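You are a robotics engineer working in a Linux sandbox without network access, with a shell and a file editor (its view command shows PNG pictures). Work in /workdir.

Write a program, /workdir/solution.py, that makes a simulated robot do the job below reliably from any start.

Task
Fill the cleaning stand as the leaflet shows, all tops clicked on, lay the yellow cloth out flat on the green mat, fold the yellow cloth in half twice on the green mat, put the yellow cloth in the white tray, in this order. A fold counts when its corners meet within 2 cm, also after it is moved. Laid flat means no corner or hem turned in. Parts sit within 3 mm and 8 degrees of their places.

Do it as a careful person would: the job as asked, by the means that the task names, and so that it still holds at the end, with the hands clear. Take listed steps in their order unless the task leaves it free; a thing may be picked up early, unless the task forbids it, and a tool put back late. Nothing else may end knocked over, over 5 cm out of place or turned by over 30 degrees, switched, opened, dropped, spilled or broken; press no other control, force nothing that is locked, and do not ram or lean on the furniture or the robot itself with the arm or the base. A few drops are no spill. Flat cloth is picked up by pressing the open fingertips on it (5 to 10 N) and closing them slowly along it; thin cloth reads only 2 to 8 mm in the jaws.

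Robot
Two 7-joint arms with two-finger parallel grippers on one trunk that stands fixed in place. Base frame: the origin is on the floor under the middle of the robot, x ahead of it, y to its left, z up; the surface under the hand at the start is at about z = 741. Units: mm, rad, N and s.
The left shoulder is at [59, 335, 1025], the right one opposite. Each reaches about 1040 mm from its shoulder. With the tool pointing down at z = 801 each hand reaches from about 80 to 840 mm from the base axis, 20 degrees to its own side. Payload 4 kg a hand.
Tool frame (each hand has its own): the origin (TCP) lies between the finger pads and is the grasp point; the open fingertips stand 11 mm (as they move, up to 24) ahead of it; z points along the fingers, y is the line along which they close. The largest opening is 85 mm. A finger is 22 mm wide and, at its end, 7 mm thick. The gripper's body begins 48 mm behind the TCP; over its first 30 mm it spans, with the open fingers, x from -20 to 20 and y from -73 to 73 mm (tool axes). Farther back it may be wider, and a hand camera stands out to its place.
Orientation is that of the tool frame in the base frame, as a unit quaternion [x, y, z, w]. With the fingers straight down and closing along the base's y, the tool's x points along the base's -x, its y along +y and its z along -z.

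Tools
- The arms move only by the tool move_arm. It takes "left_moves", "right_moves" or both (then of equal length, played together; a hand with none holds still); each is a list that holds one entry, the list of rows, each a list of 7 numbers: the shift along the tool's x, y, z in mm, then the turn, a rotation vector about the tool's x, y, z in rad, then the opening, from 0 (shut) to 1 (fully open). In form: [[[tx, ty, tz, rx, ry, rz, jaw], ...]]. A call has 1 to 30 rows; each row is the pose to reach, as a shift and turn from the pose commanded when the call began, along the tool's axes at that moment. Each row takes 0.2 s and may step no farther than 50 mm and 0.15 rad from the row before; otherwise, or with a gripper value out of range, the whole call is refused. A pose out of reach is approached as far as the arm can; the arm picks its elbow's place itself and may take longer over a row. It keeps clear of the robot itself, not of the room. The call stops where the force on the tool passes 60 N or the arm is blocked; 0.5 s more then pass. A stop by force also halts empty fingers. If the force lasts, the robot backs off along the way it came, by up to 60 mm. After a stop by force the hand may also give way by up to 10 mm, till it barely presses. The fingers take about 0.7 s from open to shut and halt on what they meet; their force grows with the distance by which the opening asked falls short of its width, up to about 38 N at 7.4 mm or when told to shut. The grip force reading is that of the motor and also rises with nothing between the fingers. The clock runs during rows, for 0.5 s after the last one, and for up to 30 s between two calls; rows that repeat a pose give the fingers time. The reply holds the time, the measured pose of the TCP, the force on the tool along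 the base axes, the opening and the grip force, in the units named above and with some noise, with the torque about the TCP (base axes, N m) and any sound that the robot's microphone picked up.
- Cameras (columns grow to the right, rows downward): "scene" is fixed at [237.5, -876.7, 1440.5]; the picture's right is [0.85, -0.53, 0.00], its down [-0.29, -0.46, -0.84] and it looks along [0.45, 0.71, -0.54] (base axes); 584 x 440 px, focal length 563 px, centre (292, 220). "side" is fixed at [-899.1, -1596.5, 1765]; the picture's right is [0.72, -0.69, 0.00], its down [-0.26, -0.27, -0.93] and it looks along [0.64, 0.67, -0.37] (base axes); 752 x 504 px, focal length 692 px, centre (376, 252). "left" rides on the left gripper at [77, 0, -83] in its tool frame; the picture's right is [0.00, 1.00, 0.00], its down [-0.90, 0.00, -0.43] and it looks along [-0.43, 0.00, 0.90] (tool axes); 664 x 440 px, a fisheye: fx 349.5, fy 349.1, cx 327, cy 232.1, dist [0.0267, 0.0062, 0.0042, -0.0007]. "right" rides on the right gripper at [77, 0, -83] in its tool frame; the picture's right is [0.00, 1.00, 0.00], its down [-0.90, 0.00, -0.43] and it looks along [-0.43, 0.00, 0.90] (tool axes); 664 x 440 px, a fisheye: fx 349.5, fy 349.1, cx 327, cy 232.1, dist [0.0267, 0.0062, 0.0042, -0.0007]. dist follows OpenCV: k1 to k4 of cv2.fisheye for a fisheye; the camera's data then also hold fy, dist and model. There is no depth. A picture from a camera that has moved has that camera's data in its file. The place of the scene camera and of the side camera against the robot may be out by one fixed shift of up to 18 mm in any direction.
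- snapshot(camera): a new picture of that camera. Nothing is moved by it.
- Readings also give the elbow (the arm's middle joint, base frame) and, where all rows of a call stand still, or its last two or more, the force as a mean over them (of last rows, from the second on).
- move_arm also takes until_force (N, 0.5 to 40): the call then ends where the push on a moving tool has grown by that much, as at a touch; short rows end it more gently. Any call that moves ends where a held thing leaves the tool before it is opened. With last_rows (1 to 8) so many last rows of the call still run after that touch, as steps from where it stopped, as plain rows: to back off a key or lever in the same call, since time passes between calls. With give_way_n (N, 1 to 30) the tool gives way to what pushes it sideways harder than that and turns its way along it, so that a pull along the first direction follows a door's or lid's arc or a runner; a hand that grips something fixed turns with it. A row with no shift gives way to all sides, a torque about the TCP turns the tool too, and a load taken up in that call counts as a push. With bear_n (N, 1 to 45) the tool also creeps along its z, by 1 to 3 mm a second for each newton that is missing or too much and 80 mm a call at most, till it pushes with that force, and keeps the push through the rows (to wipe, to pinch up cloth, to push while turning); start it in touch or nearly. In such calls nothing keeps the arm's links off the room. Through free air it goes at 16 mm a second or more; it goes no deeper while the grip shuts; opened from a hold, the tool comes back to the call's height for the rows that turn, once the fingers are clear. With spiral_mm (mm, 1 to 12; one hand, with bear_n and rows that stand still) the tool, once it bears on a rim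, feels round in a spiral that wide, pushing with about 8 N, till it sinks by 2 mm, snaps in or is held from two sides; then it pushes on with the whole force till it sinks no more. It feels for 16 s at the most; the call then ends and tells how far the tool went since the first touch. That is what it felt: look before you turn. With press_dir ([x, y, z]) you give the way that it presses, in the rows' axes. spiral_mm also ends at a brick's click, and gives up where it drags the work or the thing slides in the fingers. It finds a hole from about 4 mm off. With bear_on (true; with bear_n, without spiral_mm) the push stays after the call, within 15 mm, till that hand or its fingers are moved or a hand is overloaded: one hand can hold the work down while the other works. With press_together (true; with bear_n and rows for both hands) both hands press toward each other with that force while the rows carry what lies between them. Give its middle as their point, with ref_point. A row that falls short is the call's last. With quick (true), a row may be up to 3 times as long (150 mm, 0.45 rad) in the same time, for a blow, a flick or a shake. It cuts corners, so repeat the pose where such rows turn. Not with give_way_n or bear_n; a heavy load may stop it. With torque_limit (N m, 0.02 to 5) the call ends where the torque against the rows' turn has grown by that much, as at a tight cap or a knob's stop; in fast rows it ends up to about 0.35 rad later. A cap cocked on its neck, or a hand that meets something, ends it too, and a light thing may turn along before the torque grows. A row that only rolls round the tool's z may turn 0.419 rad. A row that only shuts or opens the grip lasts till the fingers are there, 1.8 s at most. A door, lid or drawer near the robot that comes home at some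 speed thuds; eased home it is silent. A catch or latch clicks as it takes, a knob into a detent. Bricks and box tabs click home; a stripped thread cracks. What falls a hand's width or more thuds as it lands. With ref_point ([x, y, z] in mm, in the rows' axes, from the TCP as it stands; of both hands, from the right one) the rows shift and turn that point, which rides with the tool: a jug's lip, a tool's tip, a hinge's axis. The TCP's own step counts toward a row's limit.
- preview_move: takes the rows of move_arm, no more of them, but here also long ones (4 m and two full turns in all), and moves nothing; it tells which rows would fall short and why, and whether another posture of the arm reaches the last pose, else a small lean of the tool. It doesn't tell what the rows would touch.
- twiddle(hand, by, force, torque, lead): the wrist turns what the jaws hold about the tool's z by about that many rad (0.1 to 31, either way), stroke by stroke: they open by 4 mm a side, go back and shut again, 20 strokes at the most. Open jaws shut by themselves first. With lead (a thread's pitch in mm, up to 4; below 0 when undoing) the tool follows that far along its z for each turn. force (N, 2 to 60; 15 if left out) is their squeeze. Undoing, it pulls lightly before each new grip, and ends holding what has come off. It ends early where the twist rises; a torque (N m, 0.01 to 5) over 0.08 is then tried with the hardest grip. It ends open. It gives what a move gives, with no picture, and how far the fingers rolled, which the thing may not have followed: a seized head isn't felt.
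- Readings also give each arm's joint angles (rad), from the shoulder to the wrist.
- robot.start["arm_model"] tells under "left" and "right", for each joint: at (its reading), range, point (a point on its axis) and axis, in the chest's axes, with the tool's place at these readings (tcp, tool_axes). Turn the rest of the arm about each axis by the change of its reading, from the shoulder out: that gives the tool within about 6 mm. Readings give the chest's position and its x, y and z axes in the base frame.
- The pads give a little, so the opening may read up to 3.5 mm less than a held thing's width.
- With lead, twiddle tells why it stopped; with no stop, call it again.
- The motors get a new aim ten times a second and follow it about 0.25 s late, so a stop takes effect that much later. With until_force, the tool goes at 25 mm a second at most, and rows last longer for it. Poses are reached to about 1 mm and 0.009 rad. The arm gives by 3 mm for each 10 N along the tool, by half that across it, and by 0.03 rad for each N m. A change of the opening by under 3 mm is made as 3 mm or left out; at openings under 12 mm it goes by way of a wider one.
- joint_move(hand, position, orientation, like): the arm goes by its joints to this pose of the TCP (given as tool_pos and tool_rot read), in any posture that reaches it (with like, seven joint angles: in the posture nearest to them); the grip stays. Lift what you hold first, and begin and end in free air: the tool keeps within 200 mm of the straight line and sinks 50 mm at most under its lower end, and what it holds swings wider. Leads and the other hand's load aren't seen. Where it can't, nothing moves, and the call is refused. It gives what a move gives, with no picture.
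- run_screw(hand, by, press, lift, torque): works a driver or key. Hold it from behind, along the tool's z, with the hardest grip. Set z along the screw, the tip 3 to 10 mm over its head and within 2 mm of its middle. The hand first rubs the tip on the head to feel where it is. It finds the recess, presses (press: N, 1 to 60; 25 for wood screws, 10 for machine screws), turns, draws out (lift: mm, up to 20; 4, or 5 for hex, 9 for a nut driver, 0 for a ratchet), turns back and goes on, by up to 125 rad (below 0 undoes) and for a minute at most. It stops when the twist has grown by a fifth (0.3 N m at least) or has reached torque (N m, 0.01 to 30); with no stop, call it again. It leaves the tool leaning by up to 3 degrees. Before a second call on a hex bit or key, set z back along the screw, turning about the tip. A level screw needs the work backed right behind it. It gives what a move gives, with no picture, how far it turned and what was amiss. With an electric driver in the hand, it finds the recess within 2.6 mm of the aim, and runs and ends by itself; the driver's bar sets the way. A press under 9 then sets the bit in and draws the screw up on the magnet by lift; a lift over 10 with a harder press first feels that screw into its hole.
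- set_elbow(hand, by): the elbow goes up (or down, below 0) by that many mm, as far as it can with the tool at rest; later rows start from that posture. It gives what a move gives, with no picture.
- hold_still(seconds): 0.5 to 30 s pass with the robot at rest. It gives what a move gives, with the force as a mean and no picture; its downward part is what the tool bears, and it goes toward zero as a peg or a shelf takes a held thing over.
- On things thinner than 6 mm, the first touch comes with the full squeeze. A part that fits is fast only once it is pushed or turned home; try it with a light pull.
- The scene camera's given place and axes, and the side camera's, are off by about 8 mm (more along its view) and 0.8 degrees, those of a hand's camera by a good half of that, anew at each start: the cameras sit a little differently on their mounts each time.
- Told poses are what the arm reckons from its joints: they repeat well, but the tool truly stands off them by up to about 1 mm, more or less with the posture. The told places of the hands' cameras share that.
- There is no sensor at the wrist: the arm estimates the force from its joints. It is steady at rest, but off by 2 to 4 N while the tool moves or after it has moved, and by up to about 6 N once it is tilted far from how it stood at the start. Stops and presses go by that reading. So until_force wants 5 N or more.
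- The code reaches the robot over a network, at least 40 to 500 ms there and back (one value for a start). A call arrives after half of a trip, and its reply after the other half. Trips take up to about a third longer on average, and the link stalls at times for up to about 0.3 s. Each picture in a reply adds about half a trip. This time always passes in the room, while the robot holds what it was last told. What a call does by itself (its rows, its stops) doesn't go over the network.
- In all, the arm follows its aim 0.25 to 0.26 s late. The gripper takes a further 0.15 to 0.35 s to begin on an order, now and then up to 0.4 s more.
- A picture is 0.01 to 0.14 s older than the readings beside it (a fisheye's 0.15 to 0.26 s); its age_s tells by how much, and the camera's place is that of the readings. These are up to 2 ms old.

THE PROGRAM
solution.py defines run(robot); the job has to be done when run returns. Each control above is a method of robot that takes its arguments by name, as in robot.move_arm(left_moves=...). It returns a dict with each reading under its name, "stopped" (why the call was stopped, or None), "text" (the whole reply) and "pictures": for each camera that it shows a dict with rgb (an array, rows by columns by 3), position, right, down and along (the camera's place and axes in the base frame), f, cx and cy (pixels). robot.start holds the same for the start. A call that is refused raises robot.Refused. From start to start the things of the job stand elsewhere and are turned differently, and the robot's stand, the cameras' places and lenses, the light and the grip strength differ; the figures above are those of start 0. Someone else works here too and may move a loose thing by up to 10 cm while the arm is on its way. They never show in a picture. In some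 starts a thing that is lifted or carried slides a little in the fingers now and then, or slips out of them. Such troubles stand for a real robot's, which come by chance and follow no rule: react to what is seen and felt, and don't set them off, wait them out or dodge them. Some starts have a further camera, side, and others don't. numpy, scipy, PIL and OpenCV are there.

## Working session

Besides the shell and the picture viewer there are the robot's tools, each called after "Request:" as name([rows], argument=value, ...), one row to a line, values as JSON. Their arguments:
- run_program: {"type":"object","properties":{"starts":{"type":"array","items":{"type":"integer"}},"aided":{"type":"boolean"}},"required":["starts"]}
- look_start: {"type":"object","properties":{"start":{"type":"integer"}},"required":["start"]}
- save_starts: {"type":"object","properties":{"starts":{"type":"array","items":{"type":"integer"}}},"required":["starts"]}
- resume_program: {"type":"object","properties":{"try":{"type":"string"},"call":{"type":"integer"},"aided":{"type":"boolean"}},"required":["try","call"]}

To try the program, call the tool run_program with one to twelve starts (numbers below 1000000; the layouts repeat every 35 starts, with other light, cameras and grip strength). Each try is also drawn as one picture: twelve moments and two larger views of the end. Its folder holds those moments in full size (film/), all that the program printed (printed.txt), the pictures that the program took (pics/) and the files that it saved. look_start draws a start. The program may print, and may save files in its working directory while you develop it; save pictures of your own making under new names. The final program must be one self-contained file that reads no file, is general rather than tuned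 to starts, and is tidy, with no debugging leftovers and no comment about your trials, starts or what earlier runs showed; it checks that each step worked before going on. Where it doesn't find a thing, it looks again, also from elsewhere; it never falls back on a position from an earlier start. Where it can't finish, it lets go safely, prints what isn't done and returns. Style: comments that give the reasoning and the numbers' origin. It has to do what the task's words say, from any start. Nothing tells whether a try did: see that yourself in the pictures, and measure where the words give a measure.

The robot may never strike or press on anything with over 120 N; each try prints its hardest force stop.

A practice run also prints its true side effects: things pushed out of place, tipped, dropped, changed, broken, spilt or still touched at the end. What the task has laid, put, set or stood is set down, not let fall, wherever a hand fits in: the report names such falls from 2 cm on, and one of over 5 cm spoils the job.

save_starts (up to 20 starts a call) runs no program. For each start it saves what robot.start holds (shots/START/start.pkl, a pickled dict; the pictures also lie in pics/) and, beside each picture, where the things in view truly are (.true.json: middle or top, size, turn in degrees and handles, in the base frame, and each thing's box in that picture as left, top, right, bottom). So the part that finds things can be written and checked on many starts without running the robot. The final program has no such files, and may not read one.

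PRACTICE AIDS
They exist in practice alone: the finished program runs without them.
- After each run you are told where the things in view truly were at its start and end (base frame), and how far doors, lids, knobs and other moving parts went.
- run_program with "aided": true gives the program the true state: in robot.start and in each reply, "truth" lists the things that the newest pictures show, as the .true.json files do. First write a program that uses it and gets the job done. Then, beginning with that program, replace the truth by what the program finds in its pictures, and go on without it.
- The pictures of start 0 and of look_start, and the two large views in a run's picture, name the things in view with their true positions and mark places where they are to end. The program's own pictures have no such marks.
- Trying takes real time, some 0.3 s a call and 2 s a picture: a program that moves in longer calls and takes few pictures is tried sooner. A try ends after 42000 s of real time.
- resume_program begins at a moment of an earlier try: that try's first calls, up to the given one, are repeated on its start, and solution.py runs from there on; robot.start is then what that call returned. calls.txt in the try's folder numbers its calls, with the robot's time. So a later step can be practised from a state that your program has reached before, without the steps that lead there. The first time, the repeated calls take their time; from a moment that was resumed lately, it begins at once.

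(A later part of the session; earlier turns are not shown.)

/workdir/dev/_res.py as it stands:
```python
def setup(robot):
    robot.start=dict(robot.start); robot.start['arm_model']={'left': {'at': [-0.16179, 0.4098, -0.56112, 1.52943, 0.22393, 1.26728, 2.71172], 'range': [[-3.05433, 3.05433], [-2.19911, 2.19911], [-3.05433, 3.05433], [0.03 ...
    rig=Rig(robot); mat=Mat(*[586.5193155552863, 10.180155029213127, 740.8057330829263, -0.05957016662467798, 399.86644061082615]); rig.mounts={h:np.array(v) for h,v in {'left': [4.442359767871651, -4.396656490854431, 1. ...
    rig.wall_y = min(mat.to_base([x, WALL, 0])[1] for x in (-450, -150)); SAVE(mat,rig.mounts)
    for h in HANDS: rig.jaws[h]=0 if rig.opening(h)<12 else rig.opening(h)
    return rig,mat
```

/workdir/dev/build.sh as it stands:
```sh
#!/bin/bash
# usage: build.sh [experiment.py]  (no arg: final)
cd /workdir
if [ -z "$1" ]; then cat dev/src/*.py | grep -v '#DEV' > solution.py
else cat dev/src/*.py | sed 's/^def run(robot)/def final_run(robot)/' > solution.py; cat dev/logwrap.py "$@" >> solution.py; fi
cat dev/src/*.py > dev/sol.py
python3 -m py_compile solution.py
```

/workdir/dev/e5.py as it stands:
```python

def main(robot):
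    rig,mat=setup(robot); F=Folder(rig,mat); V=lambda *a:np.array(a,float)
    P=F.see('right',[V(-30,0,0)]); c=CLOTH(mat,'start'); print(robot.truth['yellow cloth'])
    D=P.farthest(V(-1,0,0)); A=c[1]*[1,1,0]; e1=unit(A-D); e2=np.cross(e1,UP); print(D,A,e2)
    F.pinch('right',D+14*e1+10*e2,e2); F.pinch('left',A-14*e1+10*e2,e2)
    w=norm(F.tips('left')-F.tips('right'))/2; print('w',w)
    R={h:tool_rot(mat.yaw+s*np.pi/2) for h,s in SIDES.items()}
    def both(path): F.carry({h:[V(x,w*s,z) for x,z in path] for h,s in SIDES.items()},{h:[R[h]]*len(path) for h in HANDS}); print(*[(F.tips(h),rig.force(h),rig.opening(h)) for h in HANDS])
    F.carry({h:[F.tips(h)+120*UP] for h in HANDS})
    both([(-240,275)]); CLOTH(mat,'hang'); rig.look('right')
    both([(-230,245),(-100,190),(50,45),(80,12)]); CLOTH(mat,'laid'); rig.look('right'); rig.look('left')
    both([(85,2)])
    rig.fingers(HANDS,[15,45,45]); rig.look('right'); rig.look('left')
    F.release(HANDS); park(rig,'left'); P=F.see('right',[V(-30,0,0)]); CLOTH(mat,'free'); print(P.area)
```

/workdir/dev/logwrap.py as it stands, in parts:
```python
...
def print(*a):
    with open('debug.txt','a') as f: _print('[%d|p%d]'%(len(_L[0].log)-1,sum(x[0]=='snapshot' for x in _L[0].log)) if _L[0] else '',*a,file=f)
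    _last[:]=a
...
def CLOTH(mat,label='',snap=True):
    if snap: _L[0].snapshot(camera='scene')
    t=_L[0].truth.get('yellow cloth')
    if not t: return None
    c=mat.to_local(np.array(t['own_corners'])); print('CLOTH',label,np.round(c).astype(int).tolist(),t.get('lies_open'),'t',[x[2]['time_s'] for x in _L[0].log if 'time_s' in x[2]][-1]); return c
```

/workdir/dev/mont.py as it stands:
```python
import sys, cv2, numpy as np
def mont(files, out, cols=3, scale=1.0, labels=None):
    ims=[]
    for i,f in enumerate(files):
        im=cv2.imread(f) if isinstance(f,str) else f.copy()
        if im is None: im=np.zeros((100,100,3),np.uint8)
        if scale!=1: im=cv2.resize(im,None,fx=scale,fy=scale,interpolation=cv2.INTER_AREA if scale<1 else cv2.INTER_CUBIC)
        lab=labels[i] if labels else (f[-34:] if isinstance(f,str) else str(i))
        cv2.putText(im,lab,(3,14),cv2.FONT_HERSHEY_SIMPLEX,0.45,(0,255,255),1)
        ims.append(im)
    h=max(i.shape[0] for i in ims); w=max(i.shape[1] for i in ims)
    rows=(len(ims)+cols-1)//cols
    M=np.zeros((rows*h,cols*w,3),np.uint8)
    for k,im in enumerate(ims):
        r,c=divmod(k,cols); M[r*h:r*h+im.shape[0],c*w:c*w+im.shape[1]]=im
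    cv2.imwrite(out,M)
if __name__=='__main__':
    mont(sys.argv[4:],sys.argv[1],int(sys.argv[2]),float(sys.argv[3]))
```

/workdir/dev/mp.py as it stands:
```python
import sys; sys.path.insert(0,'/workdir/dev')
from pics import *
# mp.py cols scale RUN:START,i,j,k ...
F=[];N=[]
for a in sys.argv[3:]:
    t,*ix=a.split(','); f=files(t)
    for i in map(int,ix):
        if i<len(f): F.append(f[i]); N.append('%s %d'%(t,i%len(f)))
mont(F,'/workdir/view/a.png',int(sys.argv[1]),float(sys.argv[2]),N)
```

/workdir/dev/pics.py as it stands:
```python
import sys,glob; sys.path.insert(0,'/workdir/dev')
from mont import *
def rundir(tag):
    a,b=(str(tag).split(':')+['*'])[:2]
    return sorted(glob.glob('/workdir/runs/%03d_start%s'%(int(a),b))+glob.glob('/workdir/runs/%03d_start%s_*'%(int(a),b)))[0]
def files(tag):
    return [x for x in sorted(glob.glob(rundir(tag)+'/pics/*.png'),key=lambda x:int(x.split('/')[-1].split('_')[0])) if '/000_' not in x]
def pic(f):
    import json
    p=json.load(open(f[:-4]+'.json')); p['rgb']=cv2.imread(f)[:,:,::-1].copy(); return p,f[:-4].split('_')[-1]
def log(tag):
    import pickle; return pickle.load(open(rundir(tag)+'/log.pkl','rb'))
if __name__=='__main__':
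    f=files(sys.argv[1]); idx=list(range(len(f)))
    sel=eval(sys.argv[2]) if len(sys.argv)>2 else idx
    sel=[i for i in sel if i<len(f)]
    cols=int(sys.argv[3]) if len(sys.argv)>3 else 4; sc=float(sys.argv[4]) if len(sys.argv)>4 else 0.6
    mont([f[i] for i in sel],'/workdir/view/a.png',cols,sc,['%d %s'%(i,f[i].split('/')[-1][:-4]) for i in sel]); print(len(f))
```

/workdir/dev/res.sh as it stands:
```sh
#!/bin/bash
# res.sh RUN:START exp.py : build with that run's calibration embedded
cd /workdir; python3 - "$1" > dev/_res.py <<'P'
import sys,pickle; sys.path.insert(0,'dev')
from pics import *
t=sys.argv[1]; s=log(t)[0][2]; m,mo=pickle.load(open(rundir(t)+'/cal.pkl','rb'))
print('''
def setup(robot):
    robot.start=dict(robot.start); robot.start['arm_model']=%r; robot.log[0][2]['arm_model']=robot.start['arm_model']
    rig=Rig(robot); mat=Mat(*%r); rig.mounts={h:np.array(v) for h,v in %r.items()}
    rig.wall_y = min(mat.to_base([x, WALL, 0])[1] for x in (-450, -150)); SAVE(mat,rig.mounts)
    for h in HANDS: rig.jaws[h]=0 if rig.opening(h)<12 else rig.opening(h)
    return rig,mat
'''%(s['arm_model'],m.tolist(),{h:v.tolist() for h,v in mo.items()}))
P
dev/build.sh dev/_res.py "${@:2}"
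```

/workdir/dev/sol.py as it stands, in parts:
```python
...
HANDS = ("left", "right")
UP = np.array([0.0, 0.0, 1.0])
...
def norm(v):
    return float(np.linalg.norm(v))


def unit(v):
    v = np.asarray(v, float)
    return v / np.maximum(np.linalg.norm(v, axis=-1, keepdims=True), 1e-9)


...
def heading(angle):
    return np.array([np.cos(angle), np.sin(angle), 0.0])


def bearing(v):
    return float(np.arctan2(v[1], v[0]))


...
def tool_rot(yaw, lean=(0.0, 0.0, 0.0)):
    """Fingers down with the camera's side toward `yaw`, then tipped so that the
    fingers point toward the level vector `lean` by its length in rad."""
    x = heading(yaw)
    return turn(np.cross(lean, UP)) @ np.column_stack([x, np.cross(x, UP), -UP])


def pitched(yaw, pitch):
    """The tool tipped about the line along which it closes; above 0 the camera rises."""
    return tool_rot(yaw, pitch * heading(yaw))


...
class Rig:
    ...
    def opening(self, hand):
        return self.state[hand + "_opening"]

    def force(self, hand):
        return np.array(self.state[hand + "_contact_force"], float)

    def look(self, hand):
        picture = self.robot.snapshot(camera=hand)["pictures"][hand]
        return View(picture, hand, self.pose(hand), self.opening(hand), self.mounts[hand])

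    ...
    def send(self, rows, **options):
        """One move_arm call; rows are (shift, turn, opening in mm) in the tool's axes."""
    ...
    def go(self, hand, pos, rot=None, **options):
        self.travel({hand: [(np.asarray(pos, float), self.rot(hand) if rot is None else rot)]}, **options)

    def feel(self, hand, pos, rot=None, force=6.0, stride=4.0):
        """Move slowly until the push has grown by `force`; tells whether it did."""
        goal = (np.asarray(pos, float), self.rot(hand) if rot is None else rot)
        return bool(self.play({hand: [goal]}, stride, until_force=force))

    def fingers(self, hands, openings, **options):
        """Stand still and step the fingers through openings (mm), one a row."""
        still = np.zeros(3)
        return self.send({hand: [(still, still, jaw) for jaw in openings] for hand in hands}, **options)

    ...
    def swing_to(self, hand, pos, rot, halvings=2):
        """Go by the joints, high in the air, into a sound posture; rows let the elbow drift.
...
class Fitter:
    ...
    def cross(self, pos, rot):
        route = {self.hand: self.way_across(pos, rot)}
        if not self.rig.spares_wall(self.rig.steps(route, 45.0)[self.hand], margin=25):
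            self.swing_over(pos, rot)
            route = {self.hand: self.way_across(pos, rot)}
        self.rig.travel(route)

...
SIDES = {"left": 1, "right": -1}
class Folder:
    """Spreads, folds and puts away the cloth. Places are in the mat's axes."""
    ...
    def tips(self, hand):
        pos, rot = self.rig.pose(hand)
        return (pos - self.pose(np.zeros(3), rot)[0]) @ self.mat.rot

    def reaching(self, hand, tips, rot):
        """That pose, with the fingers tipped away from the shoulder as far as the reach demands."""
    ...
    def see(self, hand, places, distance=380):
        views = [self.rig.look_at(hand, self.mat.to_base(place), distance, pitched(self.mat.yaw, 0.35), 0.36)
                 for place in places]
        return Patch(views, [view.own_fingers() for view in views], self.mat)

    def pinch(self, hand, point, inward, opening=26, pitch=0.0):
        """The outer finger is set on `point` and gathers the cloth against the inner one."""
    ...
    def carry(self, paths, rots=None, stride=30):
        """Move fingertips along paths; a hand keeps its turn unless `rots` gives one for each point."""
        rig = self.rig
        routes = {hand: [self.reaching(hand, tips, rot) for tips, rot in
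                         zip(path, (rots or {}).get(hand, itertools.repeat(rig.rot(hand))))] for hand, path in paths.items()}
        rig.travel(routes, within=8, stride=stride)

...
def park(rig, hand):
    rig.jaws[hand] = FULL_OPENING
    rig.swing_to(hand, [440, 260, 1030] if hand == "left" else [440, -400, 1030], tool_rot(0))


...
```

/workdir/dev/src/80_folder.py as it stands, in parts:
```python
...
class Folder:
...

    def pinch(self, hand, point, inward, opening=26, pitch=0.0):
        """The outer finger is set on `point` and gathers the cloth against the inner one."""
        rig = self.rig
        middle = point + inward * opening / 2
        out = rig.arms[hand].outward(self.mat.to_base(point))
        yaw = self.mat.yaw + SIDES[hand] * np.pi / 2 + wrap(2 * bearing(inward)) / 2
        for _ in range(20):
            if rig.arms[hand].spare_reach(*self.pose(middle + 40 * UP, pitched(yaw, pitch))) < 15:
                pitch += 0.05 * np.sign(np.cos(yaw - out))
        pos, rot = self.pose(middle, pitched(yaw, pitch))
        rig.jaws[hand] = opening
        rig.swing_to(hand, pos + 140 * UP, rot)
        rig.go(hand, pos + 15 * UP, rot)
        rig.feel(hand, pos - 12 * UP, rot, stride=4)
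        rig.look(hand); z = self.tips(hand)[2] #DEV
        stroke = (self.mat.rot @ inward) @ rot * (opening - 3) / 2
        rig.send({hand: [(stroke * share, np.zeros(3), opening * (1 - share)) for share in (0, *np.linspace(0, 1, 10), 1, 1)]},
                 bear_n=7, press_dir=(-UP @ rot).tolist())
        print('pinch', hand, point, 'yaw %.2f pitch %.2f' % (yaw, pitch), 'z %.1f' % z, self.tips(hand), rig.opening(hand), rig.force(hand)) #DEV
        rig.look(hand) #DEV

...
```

View /workdir/view/a.png

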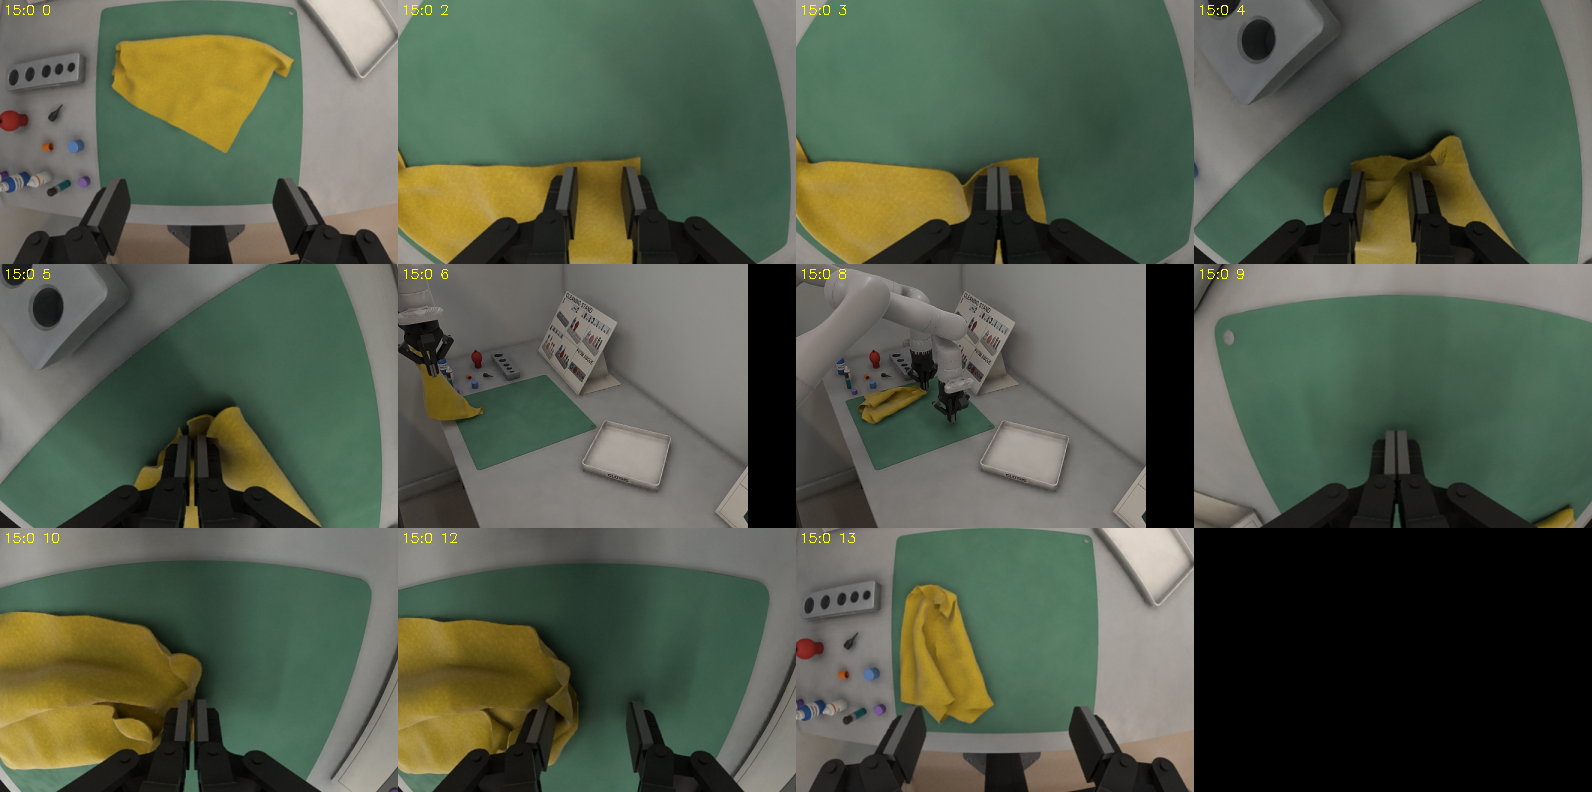

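```bash
cd /workdir && python3 - <<'E'
p='dev/src/80_folder.py'; s=open(p).read()
s=s.replace("opening=26, pitch=0.0):","opening=36, pitch=0.0, shift=0.0, force=7, step=3.6):")
s=s.replace("* (opening - 3) / 2\n","* (opening - 3) / 2 * shift\n").replace("np.linspace(0, 1, 10), 1, 1)]},\n                 bear_n=7,","np.linspace(0, 1, int(opening / step) + 1), 1, 1)]},\n                 bear_n=force,")
open(p,'w').write(s)
E
dev/res.sh 14:0 dev/e5.py
```

```text
(no output)
```

Request:
resume_program(try="014_start0", call=110, aided=true)

```text
start 0: the program ran to its end; ended at 312 s after 38 calls; force stops 0; side effects: none; picture: runs/016_start0/film.png
truly, at the start (base frame, mm): screen spray bottle middle [447.0, 433.0, 783.0], turned -11.0 degrees; dust blower bulb middle [584.0, 410.0, 780.0], turned -148.0 degrees; glue remover bottle middle [454.0, 357.0, 773.0], turned -65.0 degrees; swab tube middle [455.0, 510.0, 776.0], turned -33.0 degrees; lens brush middle [438.0, 301.0, 774.0], turned -79.0 degrees; spray cap middle [518.0, 258.0, 752.0], turned 13.0 degrees; blower nozzle middle [590.0, 303.0, 747.0], turned -52.0 degrees; dropper cap middle [519.0, 337.0, 748.0], turned -89.0 degrees; swab cap middle [444.0, 252.0, 748.0], turned 75.0 degrees; yellow cloth middle [495.0, -374.0, 758.0], its own corners [[580.0, -338.0, 740.0], [553.0, -418.0, 740.0], [424.0, -395.0, 740.0], [416.0, -272.0, 740.0]], 29% lying open; green mat top [586.0, 11.0, 741.0], turned -93.0 degrees; tray top [771.0, -354.0, 743.0], turned -55.0 degrees; cleaning stand middle [675.0, 336.0, 754.0], turned -93.0 degrees
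truly, at the end (base frame, mm): screen spray bottle middle [447.0, 433.0, 783.0], turned -11.0 degrees; dust blower bulb middle [584.0, 410.0, 780.0], turned -148.0 degrees; glue remover bottle middle [454.0, 357.0, 773.0], turned -65.0 degrees; swab tube middle [455.0, 510.0, 776.0], turned -33.0 degrees; lens brush middle [438.0, 301.0, 774.0], turned -79.0 degrees; spray cap middle [518.0, 258.0, 752.0], turned 13.0 degrees; blower nozzle middle [590.0, 303.0, 747.0], turned -52.0 degrees; dropper cap middle [519.0, 337.0, 748.0], turned -89.0 degrees; swab cap middle [444.0, 252.0, 748.0], turned 75.0 degrees; yellow cloth middle [574.0, 35.0, 744.0], its own corners [[471.0, 205.0, 742.0], [613.0, 103.0, 748.0], [638.0, -122.0, 743.0], [416.0, -86.0, 745.0]], 79% lying open; green mat top [586.0, 11.0, 741.0], turned -93.0 degrees; tray top [771.0, -354.0, 743.0], turned -55.0 degrees; cleaning stand middle [675.0, 336.0, 754.0], turned -93.0 degrees
real 159 s; 69550
```

```bash
cd /workdir && tail -n +5 runs/016_start0/debug.txt | cut -c1-200; python3 dev/mp.py 4 0.6 16:0,2,3,5,6,7,8,9,10,11,12,13
```

```text
[10|p3] pinch right [-77.86 -43.05   0.  ] yaw -2.23 pitch 0.00 z 1.0 [-62.52 -51.94   2.07] 2.4 [0.2 0.1 7.7]
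[17|p5] pinch left [ 52.13 147.99   0.  ] yaw 0.91 pitch 0.00 z 2.8 [ 69.02 137.21   3.16] 2.4 [-0.1  0.3  7.9]
[18|p6] w 115.22418331549044
[20|p6] (array([-239.54,  114.63,  274.57]), array([0.1, 0.2, 0.6]), 2.0) (array([-240.31, -114.72,  275.16]), array([ 0.7, -0.8,  1.4]), 2.4)
[21|p7] CLOTH hang [[-231, 179, 60], [-265, 105, 241], [-251, -129, 264], [-214, -105, 24]] 0.14 t 284.3
[23|p8] (array([ 80.39, 116.48,  12.26]), array([0.2, 2. , 2.6]), 2.4) (array([  80.22, -115.84,   11.26]), array([-1.1, -0.7,  1.4]), 2.4)
[24|p9] CLOTH laid [[-127, 189, 1], [43, 102, 6], [67, -129, 4], [-170, -102, 4]] 0.79 t 289.1
[27|p11] (array([ 83.99, 114.99,   2.66]), array([-1.8,  1. ,  2.9]), 2.0) (array([  84.56, -115.38,    3.09]), array([-0.1, -0.2,  4.2]), 2.4)
[38|p15] CLOTH free [[-127, 188, 1], [21, 94, 7], [59, -129, 2], [-164, -106, 4]] 0.79 t 310.9
[38|p15] 69550
```

View /workdir/view/a.png

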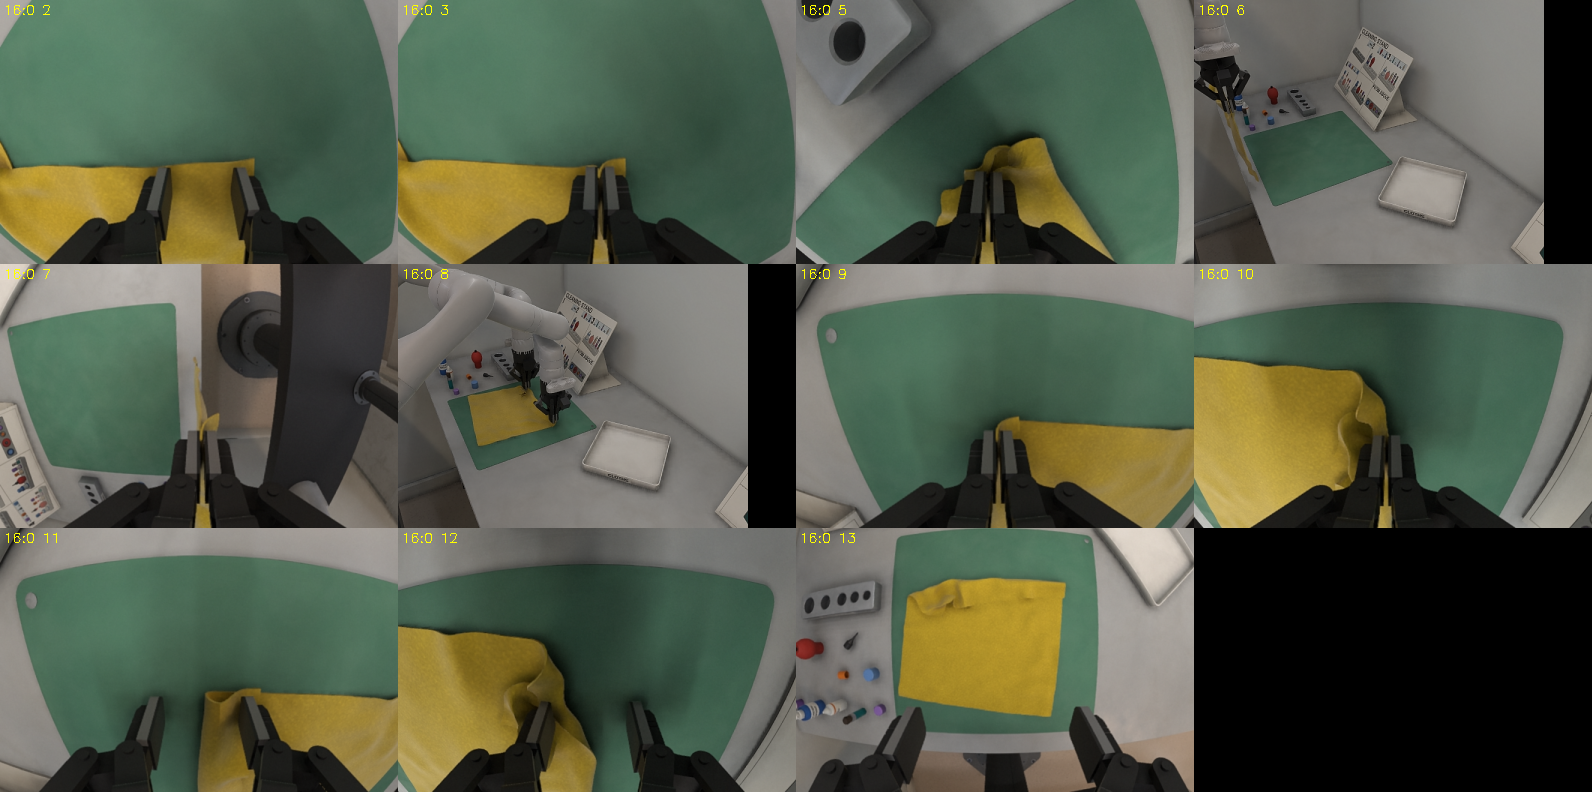

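```bash
cd /workdir
cat > dev/e6.py <<'E'

V=lambda *a:np.array(a,float)
def pair(F,centre,ang,w,path,pitch=0.0,stride=30):
    rig,mat=F.rig,F.mat; f=heading(ang); l=heading(ang+np.pi/2)
    F.carry({h:[centre+f*x+l*w*s+UP*z for x,z in path] for h,s in SIDES.items()},{h:[pitched(mat.yaw+ang+s*np.pi/2,pitch)]*len(path) for h,s in SIDES.items()},stride)
    print('pair',*[(F.tips(h).round(),rig.force(h),rig.opening(h)) for h in HANDS])
def done(F,label):
    rig=F.rig; rig.look('right'); rig.fingers(HANDS,[8,20,20]); rig.look('right')
    F.carry({h:[F.tips(h)+40*UP,F.tips(h)+140*UP] for h in HANDS}); park(rig,'left'); P=F.see('right',[V(-30,0,0)]); c=CLOTH(F.mat,label); print(P.area); return c*[1,1,0]
def main(robot):
    rig,mat=setup(robot); F=Folder(rig,mat); O=V(0,0,0)
    c=CLOTH(mat,'start')*[1,1,0]
    A,D=c[0],c[3]; e1=unit(A-D); e2=np.cross(e1,UP)
    F.pinch('right',D+14*e1+8*e2,e2); F.pinch('left',A-14*e1+8*e2,e2)
    w=norm(F.tips('left')-F.tips('right'))/2; print('w',w)
    pair(F,O,0,w,[(-60,200),(185,310)]); CLOTH(mat,'hang')
    pair(F,O,0,w,[(185,262),(60,205),(-110,45),(-140,12),(-145,3)])
    c=done(F,'flat')
    L=(c[0]+c[1])/2; R=(c[2]+c[3])/2; e1=unit(L-R); e2=np.cross(e1,UP); M=(L+R)/2
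    F.pinch('right',R+14*e1-18*e2,e2); F.pinch('left',L-14*e1-18*e2,e2)
    w=norm(F.tips('left')-F.tips('right'))/2; print('w',w)
    pair(F,M,bearing(e2),w,[(0,175)]); CLOTH(mat,'hang1'); a=-0.87; O=V(-20,0,0)
    pair(F,O,a,w,[(-120,175)]); pair(F,O,a,w,[(-120,138),(-20,95),(55,25),(62,8),(66,3)],stride=20)
    c=done(F,'fold1')
E
dev/res.sh 14:0 dev/e6.py; tail -3 runs/016_start0/calls.txt
```

```text
146 310.9 s move_arm
147 311.1 s snapshot
148 311.4 s snapshot
```

Request:
resume_program(try="016_start0", call=146, aided=true)

```text
start 0: the program ran to its end; ended at 414 s after 45 calls; force stops 0; side effects: cl cloth is still touched; picture: runs/017_start0/film.png
truly, at the start (base frame, mm): screen spray bottle middle [447.0, 433.0, 783.0], turned -11.0 degrees; dust blower bulb middle [584.0, 410.0, 780.0], turned -148.0 degrees; glue remover bottle middle [454.0, 357.0, 773.0], turned -65.0 degrees; swab tube middle [455.0, 510.0, 776.0], turned -33.0 degrees; lens brush middle [438.0, 301.0, 774.0], turned -79.0 degrees; spray cap middle [518.0, 258.0, 752.0], turned 13.0 degrees; blower nozzle middle [590.0, 303.0, 747.0], turned -52.0 degrees; dropper cap middle [519.0, 337.0, 748.0], turned -89.0 degrees; swab cap middle [444.0, 252.0, 748.0], turned 75.0 degrees; yellow cloth middle [495.0, -374.0, 758.0], its own corners [[580.0, -338.0, 740.0], [553.0, -418.0, 740.0], [424.0, -395.0, 740.0], [416.0, -272.0, 740.0]], 29% lying open; green mat top [586.0, 11.0, 741.0], turned -93.0 degrees; tray top [771.0, -354.0, 743.0], turned -55.0 degrees; cleaning stand middle [675.0, 336.0, 754.0], turned -93.0 degrees
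truly, at the end (base frame, mm): screen spray bottle middle [447.0, 433.0, 783.0], turned -11.0 degrees; dust blower bulb middle [584.0, 410.0, 780.0], turned -148.0 degrees; glue remover bottle middle [454.0, 357.0, 773.0], turned -65.0 degrees; swab tube middle [455.0, 510.0, 776.0], turned -33.0 degrees; lens brush middle [438.0, 301.0, 774.0], turned -79.0 degrees; spray cap middle [518.0, 258.0, 752.0], turned 13.0 degrees; blower nozzle middle [590.0, 303.0, 747.0], turned -52.0 degrees; dropper cap middle [519.0, 337.0, 748.0], turned -89.0 degrees; swab cap middle [444.0, 252.0, 748.0], turned 75.0 degrees; yellow cloth middle [557.0, 68.0, 800.0], its own corners [[587.0, 194.0, 778.0], [614.0, 145.0, 810.0], [563.0, -32.0, 742.0], [540.0, -55.0, 744.0]], 24% lying open; green mat top [586.0, 11.0, 741.0], turned -93.0 degrees; tray top [771.0, -354.0, 743.0], turned -55.0 degrees; cleaning stand middle [675.0, 336.0, 754.0], turned -93.0 degrees; leaflet middle [941.0, 187.0, 872.0], turned -97.0 degrees; white tray middle [771.0, -354.0, 752.0], turned -55.0 degrees
path>.Trouble: stopped in row 10 (right hand): the held thing left the tool; the commanded pose is now the measured one

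real 237 s;
```

```bash
cd /workdir && tail -n +2 runs/017_start0/debug.txt | sed 's/array//g' | cut -c1-200; python3 dev/mp.py 4 0.6 17:0,2,5,6,7,8,11,13,14,15,16,17
```

```text
[1|p1] CLOTH start [[-127, 188, 1], [21, 94, 7], [59, -129, 2], [-164, -106, 4]] 0.79 t 310.9
[7|p2] pinch right [-154.78  -93.29    0.  ] yaw -1.76 pitch 0.00 z 1.4 [-135.25  -94.64    2.04] 2.4 [1.9 0.6 6.3]
[14|p4] pinch left [-120.75  172.69    0.  ] yaw 1.38 pitch 0.00 z 1.4 [-101.83  170.69    2.07] 2.4 [ 0.  -0.7  7.4]
[15|p5] w 133.72319856182241
[16|p5] pair (([184., 133., 306.]), ([ 0.5,  1.8, -0.6]), 2.4) (([ 185., -134.,  310.]), ([-0.2, -0.4,  0.5]), 2.4)
[17|p6] CLOTH hang [[184, 137, 292], [178, 120, 69], [170, -154, 67], [175, -146, 299]] 0.13 t 351.9
[18|p6] pair (([-146.,  133.,    6.]), ([-1.1, -1.1,  7.7]), 2.4) (([-144., -133.,    3.]), ([0.7, 2. , 1.4]), 2.4)
[28|p10] CLOTH flat [[-147, 140, 2], [94, 119, 19], [107, -152, 3], [-173, -147, 1]] 0.91 t 377.2
[28|p10] 80201
[34|p11] pinch right [ -50.86 -135.01    0.  ] yaw -1.65 pitch 0.00 z 1.2 [ -31.41 -134.36    2.02] 7.6 [0.1 0.  7. ]
[41|p13] pinch left [-45.09 115.87   0.  ] yaw 1.49 pitch 0.00 z 1.3 [-24.63 114.15   2.38] 2.4 [ 0.2 -1.   6.8]
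[42|p14] w 124.33227678963931
[43|p14] pair (([-28., 115., 170.]), ([-0.5,  1.3, -0.3]), 2.4) (([ -33., -134.,  172.]), ([1.8, 1.1, 1.4]), 0.8)
[44|p15] CLOTH hang1 [[-9, 153, 29], [-14, 119, 59], [-24, -158, 58], [-11, -136, 14]] 0.11 t 410.6
[45|p15] Traceback (most recent call last):
  File "solution.py", line 1605, in run
    try: main(L)
         ~~~~^^^
  File "solution.py", line 1659, in main
    pair(F,O,a,w,[(-120,175)]); pair(F,O,a,w,[(-120,138),(-20,95),(55,25),(62,8),(66,3)],stride=20)
    ~~~~^^^^^^^^^^^^^^^^^^^^^^
  File "solution.py", line 1641, in pair
    F.carry({h:[centre+f*x+l*w*s+UP*z for x,z in path] for h,s in SIDES.items()},{h:[pitched(mat.yaw+ang+s*np.pi/2,pitch)]*len(path) for h,s in SIDES.items()},stride)
    ~~~~~~~^^^^^^^^^^^^^^^^^^^^^^^^^^^^^^^^^^^^^^^^^^^^^^^^^^^^^^^^^^^^^^^^^^^^^^^^^^^^^^^^^^^^^^^^^^^^^^^^^^^^^^^^^^^^^^^^^^^^^^^^^^^^^^^^^^^^^^^^^^^^^^^^^^^^^^^^^^^
  File "solution.py", line 1535, in carry
    rig.travel(routes, within=8, stride=stride)
    ~~~~~~~~~~^^^^^^^^^^^^^^^^^^^^^^^^^^^^^^^^^
  File "solution.py", line 397, in travel
    raise Trouble(stopped)
<run_path>.Trouble: stopped in row 10 (right hand): the held thing left the tool; the commanded pose is now the measured one
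```

View /workdir/view/a.png

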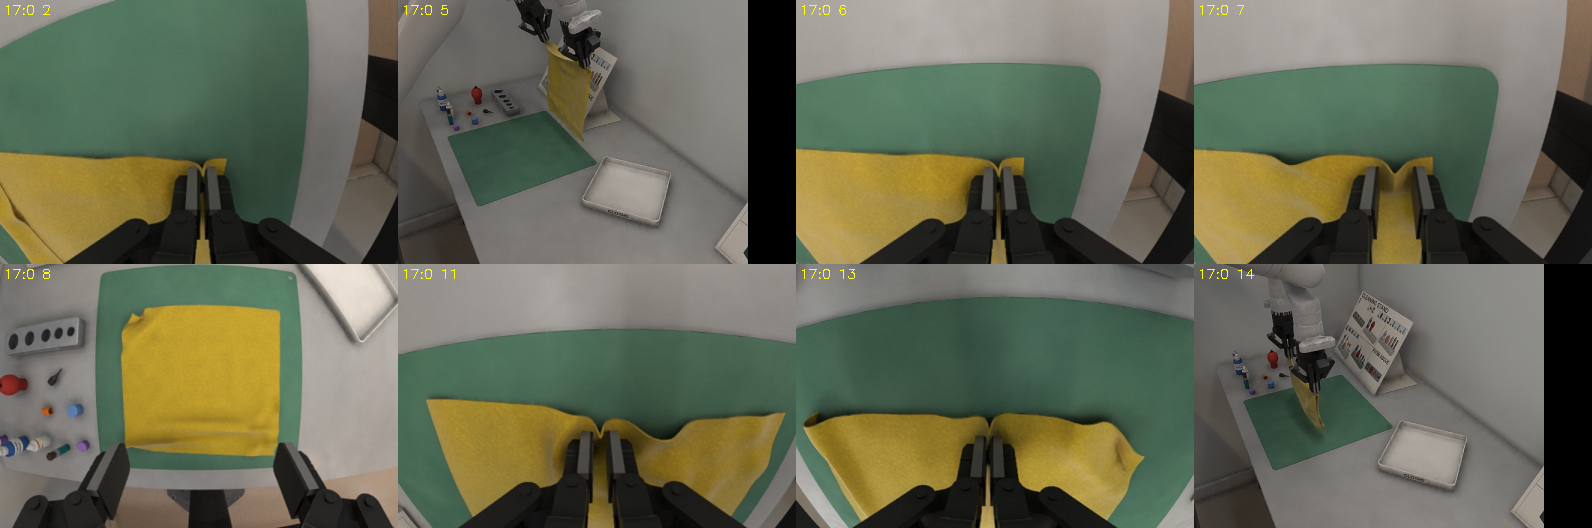

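```bash
cd /workdir && cat > dev/crop.py <<'E'
import sys; sys.path.insert(0,'/workdir/dev')
from pics import *
# crop.py H RUN:START,i,x0,y0,x1,y1 ...
H=int(sys.argv[1]); T=[]
for a in sys.argv[2:]:
    t,i,*b=a.split(','); x0,y0,x1,y1=map(int,b); im=cv2.imread(files(t)[int(i)])[y0:y1,x0:x1]
    T.append(cv2.resize(im,(int(H*im.shape[1]/im.shape[0]),H),interpolation=cv2.INTER_CUBIC))
cv2.imwrite('/workdir/view/a.png',np.hstack(T))
E
python3 dev/crop.py 480 17:0,5,180,50,290,250 17:0,8,180,50,500,340 17:0,13,380,200,620,400 17:0,13,0,200,200,400
```

```text
(no output)
```

View /workdir/view/a.png

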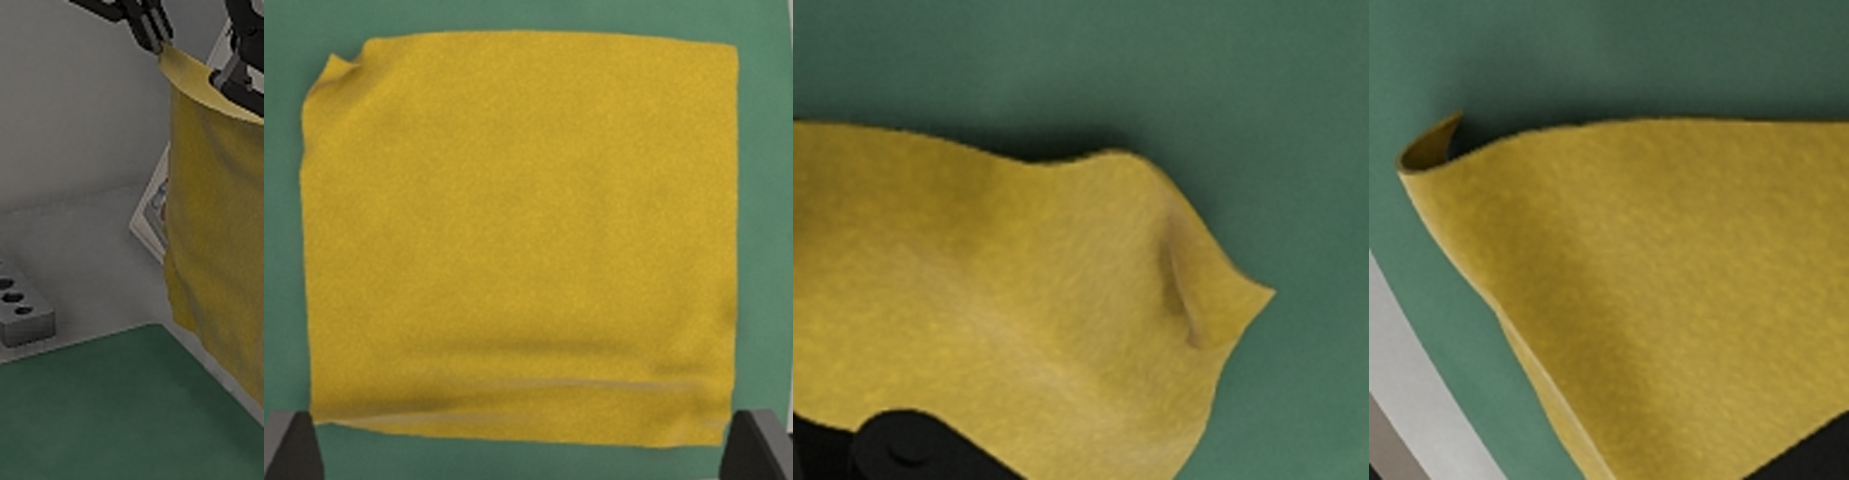

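```bash
cd /workdir && sed -n '1,11p' dev/e6.py > dev/ecommon.py && tail -2 dev/ecommon.py | cut -c1-60; sed -i '/^def main/,$d' dev/ecommon.py; cat > dev/e7.py <<'E'

def tug(F,pts,dirs,dist,force=7):
    rig,mat=F.rig,F.mat
    for h in HANDS:
        pos,rot=F.reaching(h,pts[h]+30*UP,tool_rot(mat.yaw)); pos=pos-30*UP
        rig.jaws[h]=0; rig.swing_to(h,pos+140*UP,rot); rig.go(h,pos+25*UP,rot); rig.feel(h,pos-12*UP,rot,stride=4)
    rows={h:[((mat.rot@dirs[h])@rig.rot(h)*dist*s,np.zeros(3),0) for s in (*np.linspace(0,1,10),1)] for h in HANDS}
    print(rig.send(rows,bear_n=force),*[(F.tips(h).round(),rig.force(h)) for h in HANDS]); rig.look('left')
    F.carry({h:[F.tips(h)+40*UP,F.tips(h)+140*UP] for h in HANDS}); rig.look('left')
def main(robot):
    rig,mat=setup(robot); F=Folder(rig,mat); O=V(0,0,0)
    c=CLOTH(mat,'start')*[1,1,0]; park(rig,'right'); d=unit(c[1]-c[3])
    tug(F,{'left':c[1]-14*d,'right':c[3]+60*d},{'left':d,'right':0*d},45)
    park(rig,'left'); P=F.see('right',[V(-30,0,0)]); c=CLOTH(F.mat,'tug'); print(P.area)
E
dev/res.sh 14:0 dev/ecommon.py dev/e7.py; grep -n "377.2" runs/017_start0/calls.txt
```

```text
def main(robot):
    rig,mat=setup(robot); F=Folder(rig,mat); O=V(0,0,0)
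172:172 377.2 s move_arm
```

Request:
resume_program(try="017_start0", call=172, aided=true)

```text
start 0: the program ran to its end; ended at 417 s after 21 calls; force stops 0; side effects: none; picture: runs/018_start0/film.png
truly, at the start (base frame, mm): screen spray bottle middle [447.0, 433.0, 783.0], turned -11.0 degrees; dust blower bulb middle [584.0, 410.0, 780.0], turned -148.0 degrees; glue remover bottle middle [454.0, 357.0, 773.0], turned -65.0 degrees; swab tube middle [455.0, 510.0, 776.0], turned -33.0 degrees; lens brush middle [438.0, 301.0, 774.0], turned -79.0 degrees; spray cap middle [518.0, 258.0, 752.0], turned 13.0 degrees; blower nozzle middle [590.0, 303.0, 747.0], turned -52.0 degrees; dropper cap middle [519.0, 337.0, 748.0], turned -89.0 degrees; swab cap middle [444.0, 252.0, 748.0], turned 75.0 degrees; yellow cloth middle [495.0, -374.0, 758.0], its own corners [[580.0, -338.0, 740.0], [553.0, -418.0, 740.0], [424.0, -395.0, 740.0], [416.0, -272.0, 740.0]], 29% lying open; green mat top [586.0, 11.0, 741.0], turned -93.0 degrees; tray top [771.0, -354.0, 743.0], turned -55.0 degrees; cleaning stand middle [675.0, 336.0, 754.0], turned -93.0 degrees
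truly, at the end (base frame, mm): screen spray bottle middle [447.0, 433.0, 783.0], turned -11.0 degrees; dust blower bulb middle [584.0, 410.0, 780.0], turned -148.0 degrees; glue remover bottle middle [454.0, 357.0, 773.0], turned -65.0 degrees; swab tube middle [455.0, 510.0, 776.0], turned -33.0 degrees; lens brush middle [438.0, 301.0, 774.0], turned -79.0 degrees; spray cap middle [518.0, 258.0, 752.0], turned 13.0 degrees; blower nozzle middle [590.0, 303.0, 747.0], turned -52.0 degrees; dropper cap middle [519.0, 337.0, 748.0], turned -89.0 degrees; swab cap middle [444.0, 252.0, 748.0], turned 75.0 degrees; yellow cloth middle [565.0, 17.0, 743.0], its own corners [[449.0, 161.0, 742.0], [713.0, 145.0, 742.0], [697.0, -131.0, 745.0], [410.0, -122.0, 743.0]], 93% lying open; green mat top [586.0, 11.0, 741.0], turned -93.0 degrees; tray top [771.0, -354.0, 743.0], turned -55.0 degrees; cleaning stand middle [675.0, 336.0, 754.0], turned -93.0 degrees
truly, parts that move: teal mailer left inner wall turns from 90 (shut) to 0 (open) degrees: 0 at the start, 0 to 0 on the way, 0 at the end; teal mailer left wall top turns from 90 (shut) to 0 (open) degrees: 0 at the start, 0 to 0 on the way, 0 at the end; teal mailer left outer wall turns from 90 (shut) to 0 (open) degrees: 0 at the start, 0 to 0 on the way, 0 at the end
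real 60 s; 82764
```

```bash
cd /workdir && cat > dev/d.sh <<'E'
#!/bin/bash
for d in /workdir/runs/$(printf %03d $1)_start${2:-*}; do echo "## ${d##*_start}"; grep -v "^ \|true mat\|Traceback\|\] mat " $d/debug.txt | grep "${3:-.}" | sed 's/array//g; s/np.float64//g; s/  */ /g; s/\.\([],]\)/\1/g' | cut -c1-${4:-170}; done
E
chmod +x dev/d.sh; dev/d.sh 18; python3 dev/mp.py 3 0.8 18:0,1,2,3
```

```text
## 0
[1|p1] CLOTH start [[-147, 140, 2], [94, 119, 19], [107, -152, 3], [-173, -147, 1]] 0.91 t 377.2
[12|p1] None (([116, 138, 2]), ([-1.8, -1.1, 6. ])) (([-130, -104, 1]), ([-1.5, 1. , 7.2]))
[21|p5] CLOTH tug [[-146, 142, 1], [118, 142, 1], [119, -134, 4], [-168, -142, 2]] 0.93 t 415.9
[21|p5] 82764
```

View /workdir/view/a.png

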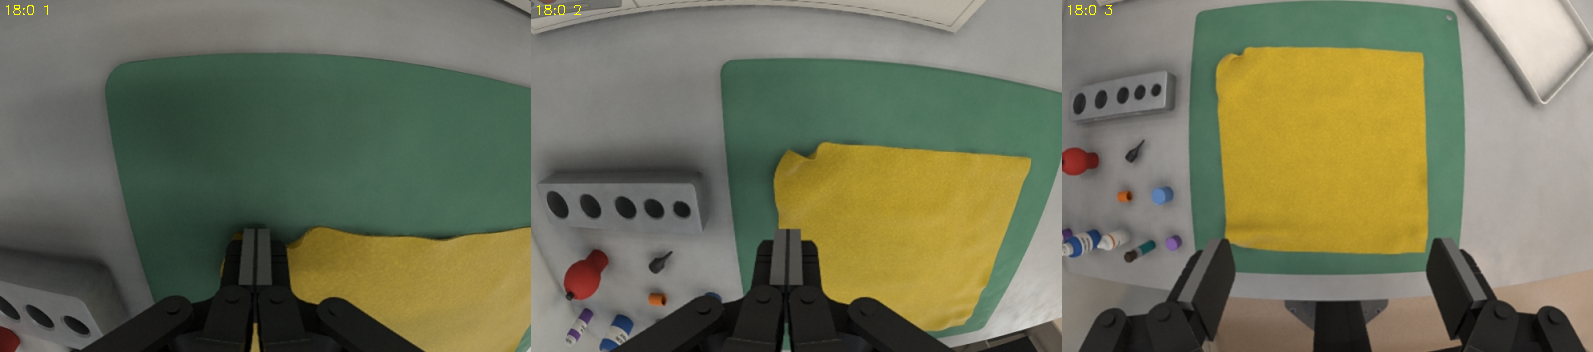

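```bash
cd /workdir && python3 dev/crop.py 400 14:0,22,240,200,420,400 16:0,0,170,50,270,170 16:0,4,200,200,480,400 16:0,13,170,110,310,210
```

```text
(no output)
```

View /workdir/view/a.png

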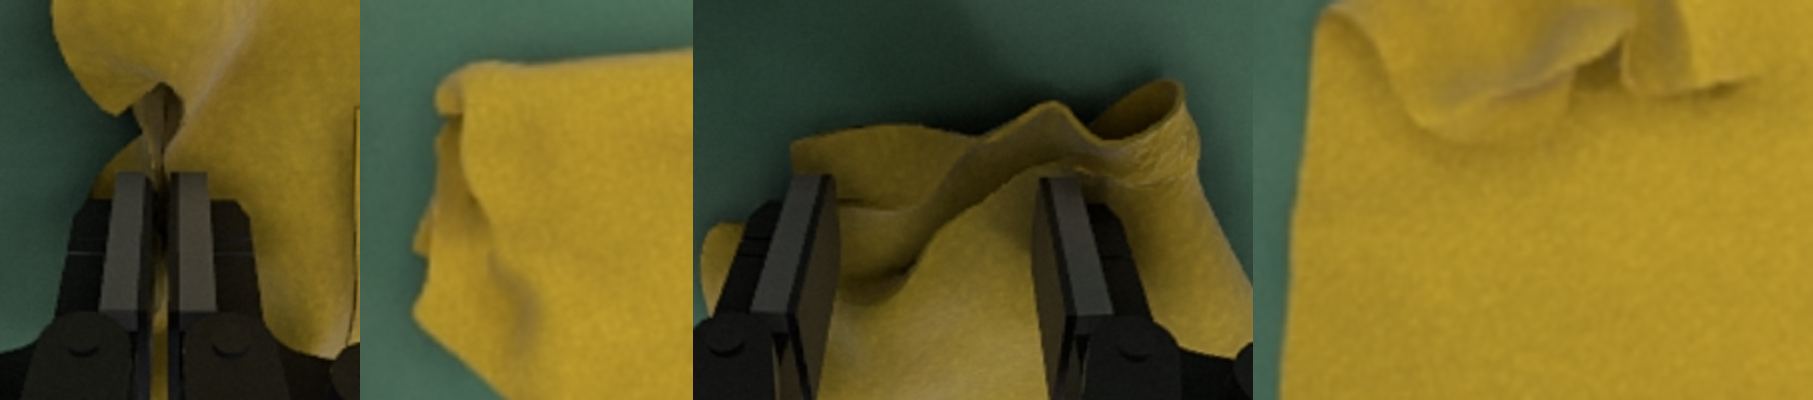

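```bash
cd /workdir
python3 - <<'E'
p='dev/e7.py'; s=open(p).read()
s=s.replace("np.linspace(0,1,10),1)","np.linspace(0,1,25),1)").replace("c[1]-14*d,'right':c[3]+60*d},{'left':d,'right':0*d},45)","c[1]-14*d,'right':c[3]+60*d},{'left':d,'right':0*d},100,10)")
open(p,'w').write(s)
E
dev/res.sh 14:0 dev/ecommon.py dev/e7.py
```

```text
(no output)
```

Request:
resume_program(try="017_start0", call=172, aided=true)

```text
start 0: the program ran to its end; ended at 420 s after 21 calls; force stops 0; side effects: none; picture: runs/019_start0/film.png
truly, at the start (base frame, mm): screen spray bottle middle [447.0, 433.0, 783.0], turned -11.0 degrees; dust blower bulb middle [584.0, 410.0, 780.0], turned -148.0 degrees; glue remover bottle middle [454.0, 357.0, 773.0], turned -65.0 degrees; swab tube middle [455.0, 510.0, 776.0], turned -33.0 degrees; lens brush middle [438.0, 301.0, 774.0], turned -79.0 degrees; spray cap middle [518.0, 258.0, 752.0], turned 13.0 degrees; blower nozzle middle [590.0, 303.0, 747.0], turned -52.0 degrees; dropper cap middle [519.0, 337.0, 748.0], turned -89.0 degrees; swab cap middle [444.0, 252.0, 748.0], turned 75.0 degrees; yellow cloth middle [495.0, -374.0, 758.0], its own corners [[580.0, -338.0, 740.0], [553.0, -418.0, 740.0], [424.0, -395.0, 740.0], [416.0, -272.0, 740.0]], 29% lying open; green mat top [586.0, 11.0, 741.0], turned -93.0 degrees; tray top [771.0, -354.0, 743.0], turned -55.0 degrees; cleaning stand middle [675.0, 336.0, 754.0], turned -93.0 degrees
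truly, at the end (base frame, mm): screen spray bottle middle [447.0, 433.0, 783.0], turned -11.0 degrees; dust blower bulb middle [584.0, 410.0, 780.0], turned -148.0 degrees; glue remover bottle middle [454.0, 357.0, 773.0], turned -65.0 degrees; swab tube middle [455.0, 510.0, 776.0], turned -33.0 degrees; lens brush middle [438.0, 301.0, 774.0], turned -79.0 degrees; spray cap middle [518.0, 258.0, 752.0], turned 13.0 degrees; blower nozzle middle [590.0, 303.0, 747.0], turned -52.0 degrees; dropper cap middle [519.0, 337.0, 748.0], turned -89.0 degrees; swab cap middle [444.0, 252.0, 748.0], turned 75.0 degrees; yellow cloth middle [586.0, 33.0, 743.0], its own corners [[459.0, 173.0, 742.0], [742.0, 168.0, 742.0], [710.0, -111.0, 745.0], [429.0, -107.0, 743.0]], 89% lying open; green mat top [586.0, 11.0, 741.0], turned -93.0 degrees; tray top [771.0, -354.0, 743.0], turned -55.0 degrees; cleaning stand middle [675.0, 336.0, 754.0], turned -93.0 degrees
truly, parts that move: teal mailer left inner wall turns from 90 (shut) to 0 (open) degrees: 0 at the start, 0 to 0 on the way, 0 at the end; teal mailer left wall top turns from 90 (shut) to 0 (open) degrees: 0 at the start, 0 to 0 on the way, 0 at the end; teal mailer left outer wall turns from 90 (shut) to 0 (open) degrees: 0 at the start, 0 to 0 on the way, 0 at the end
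real 75 s; 78306
```

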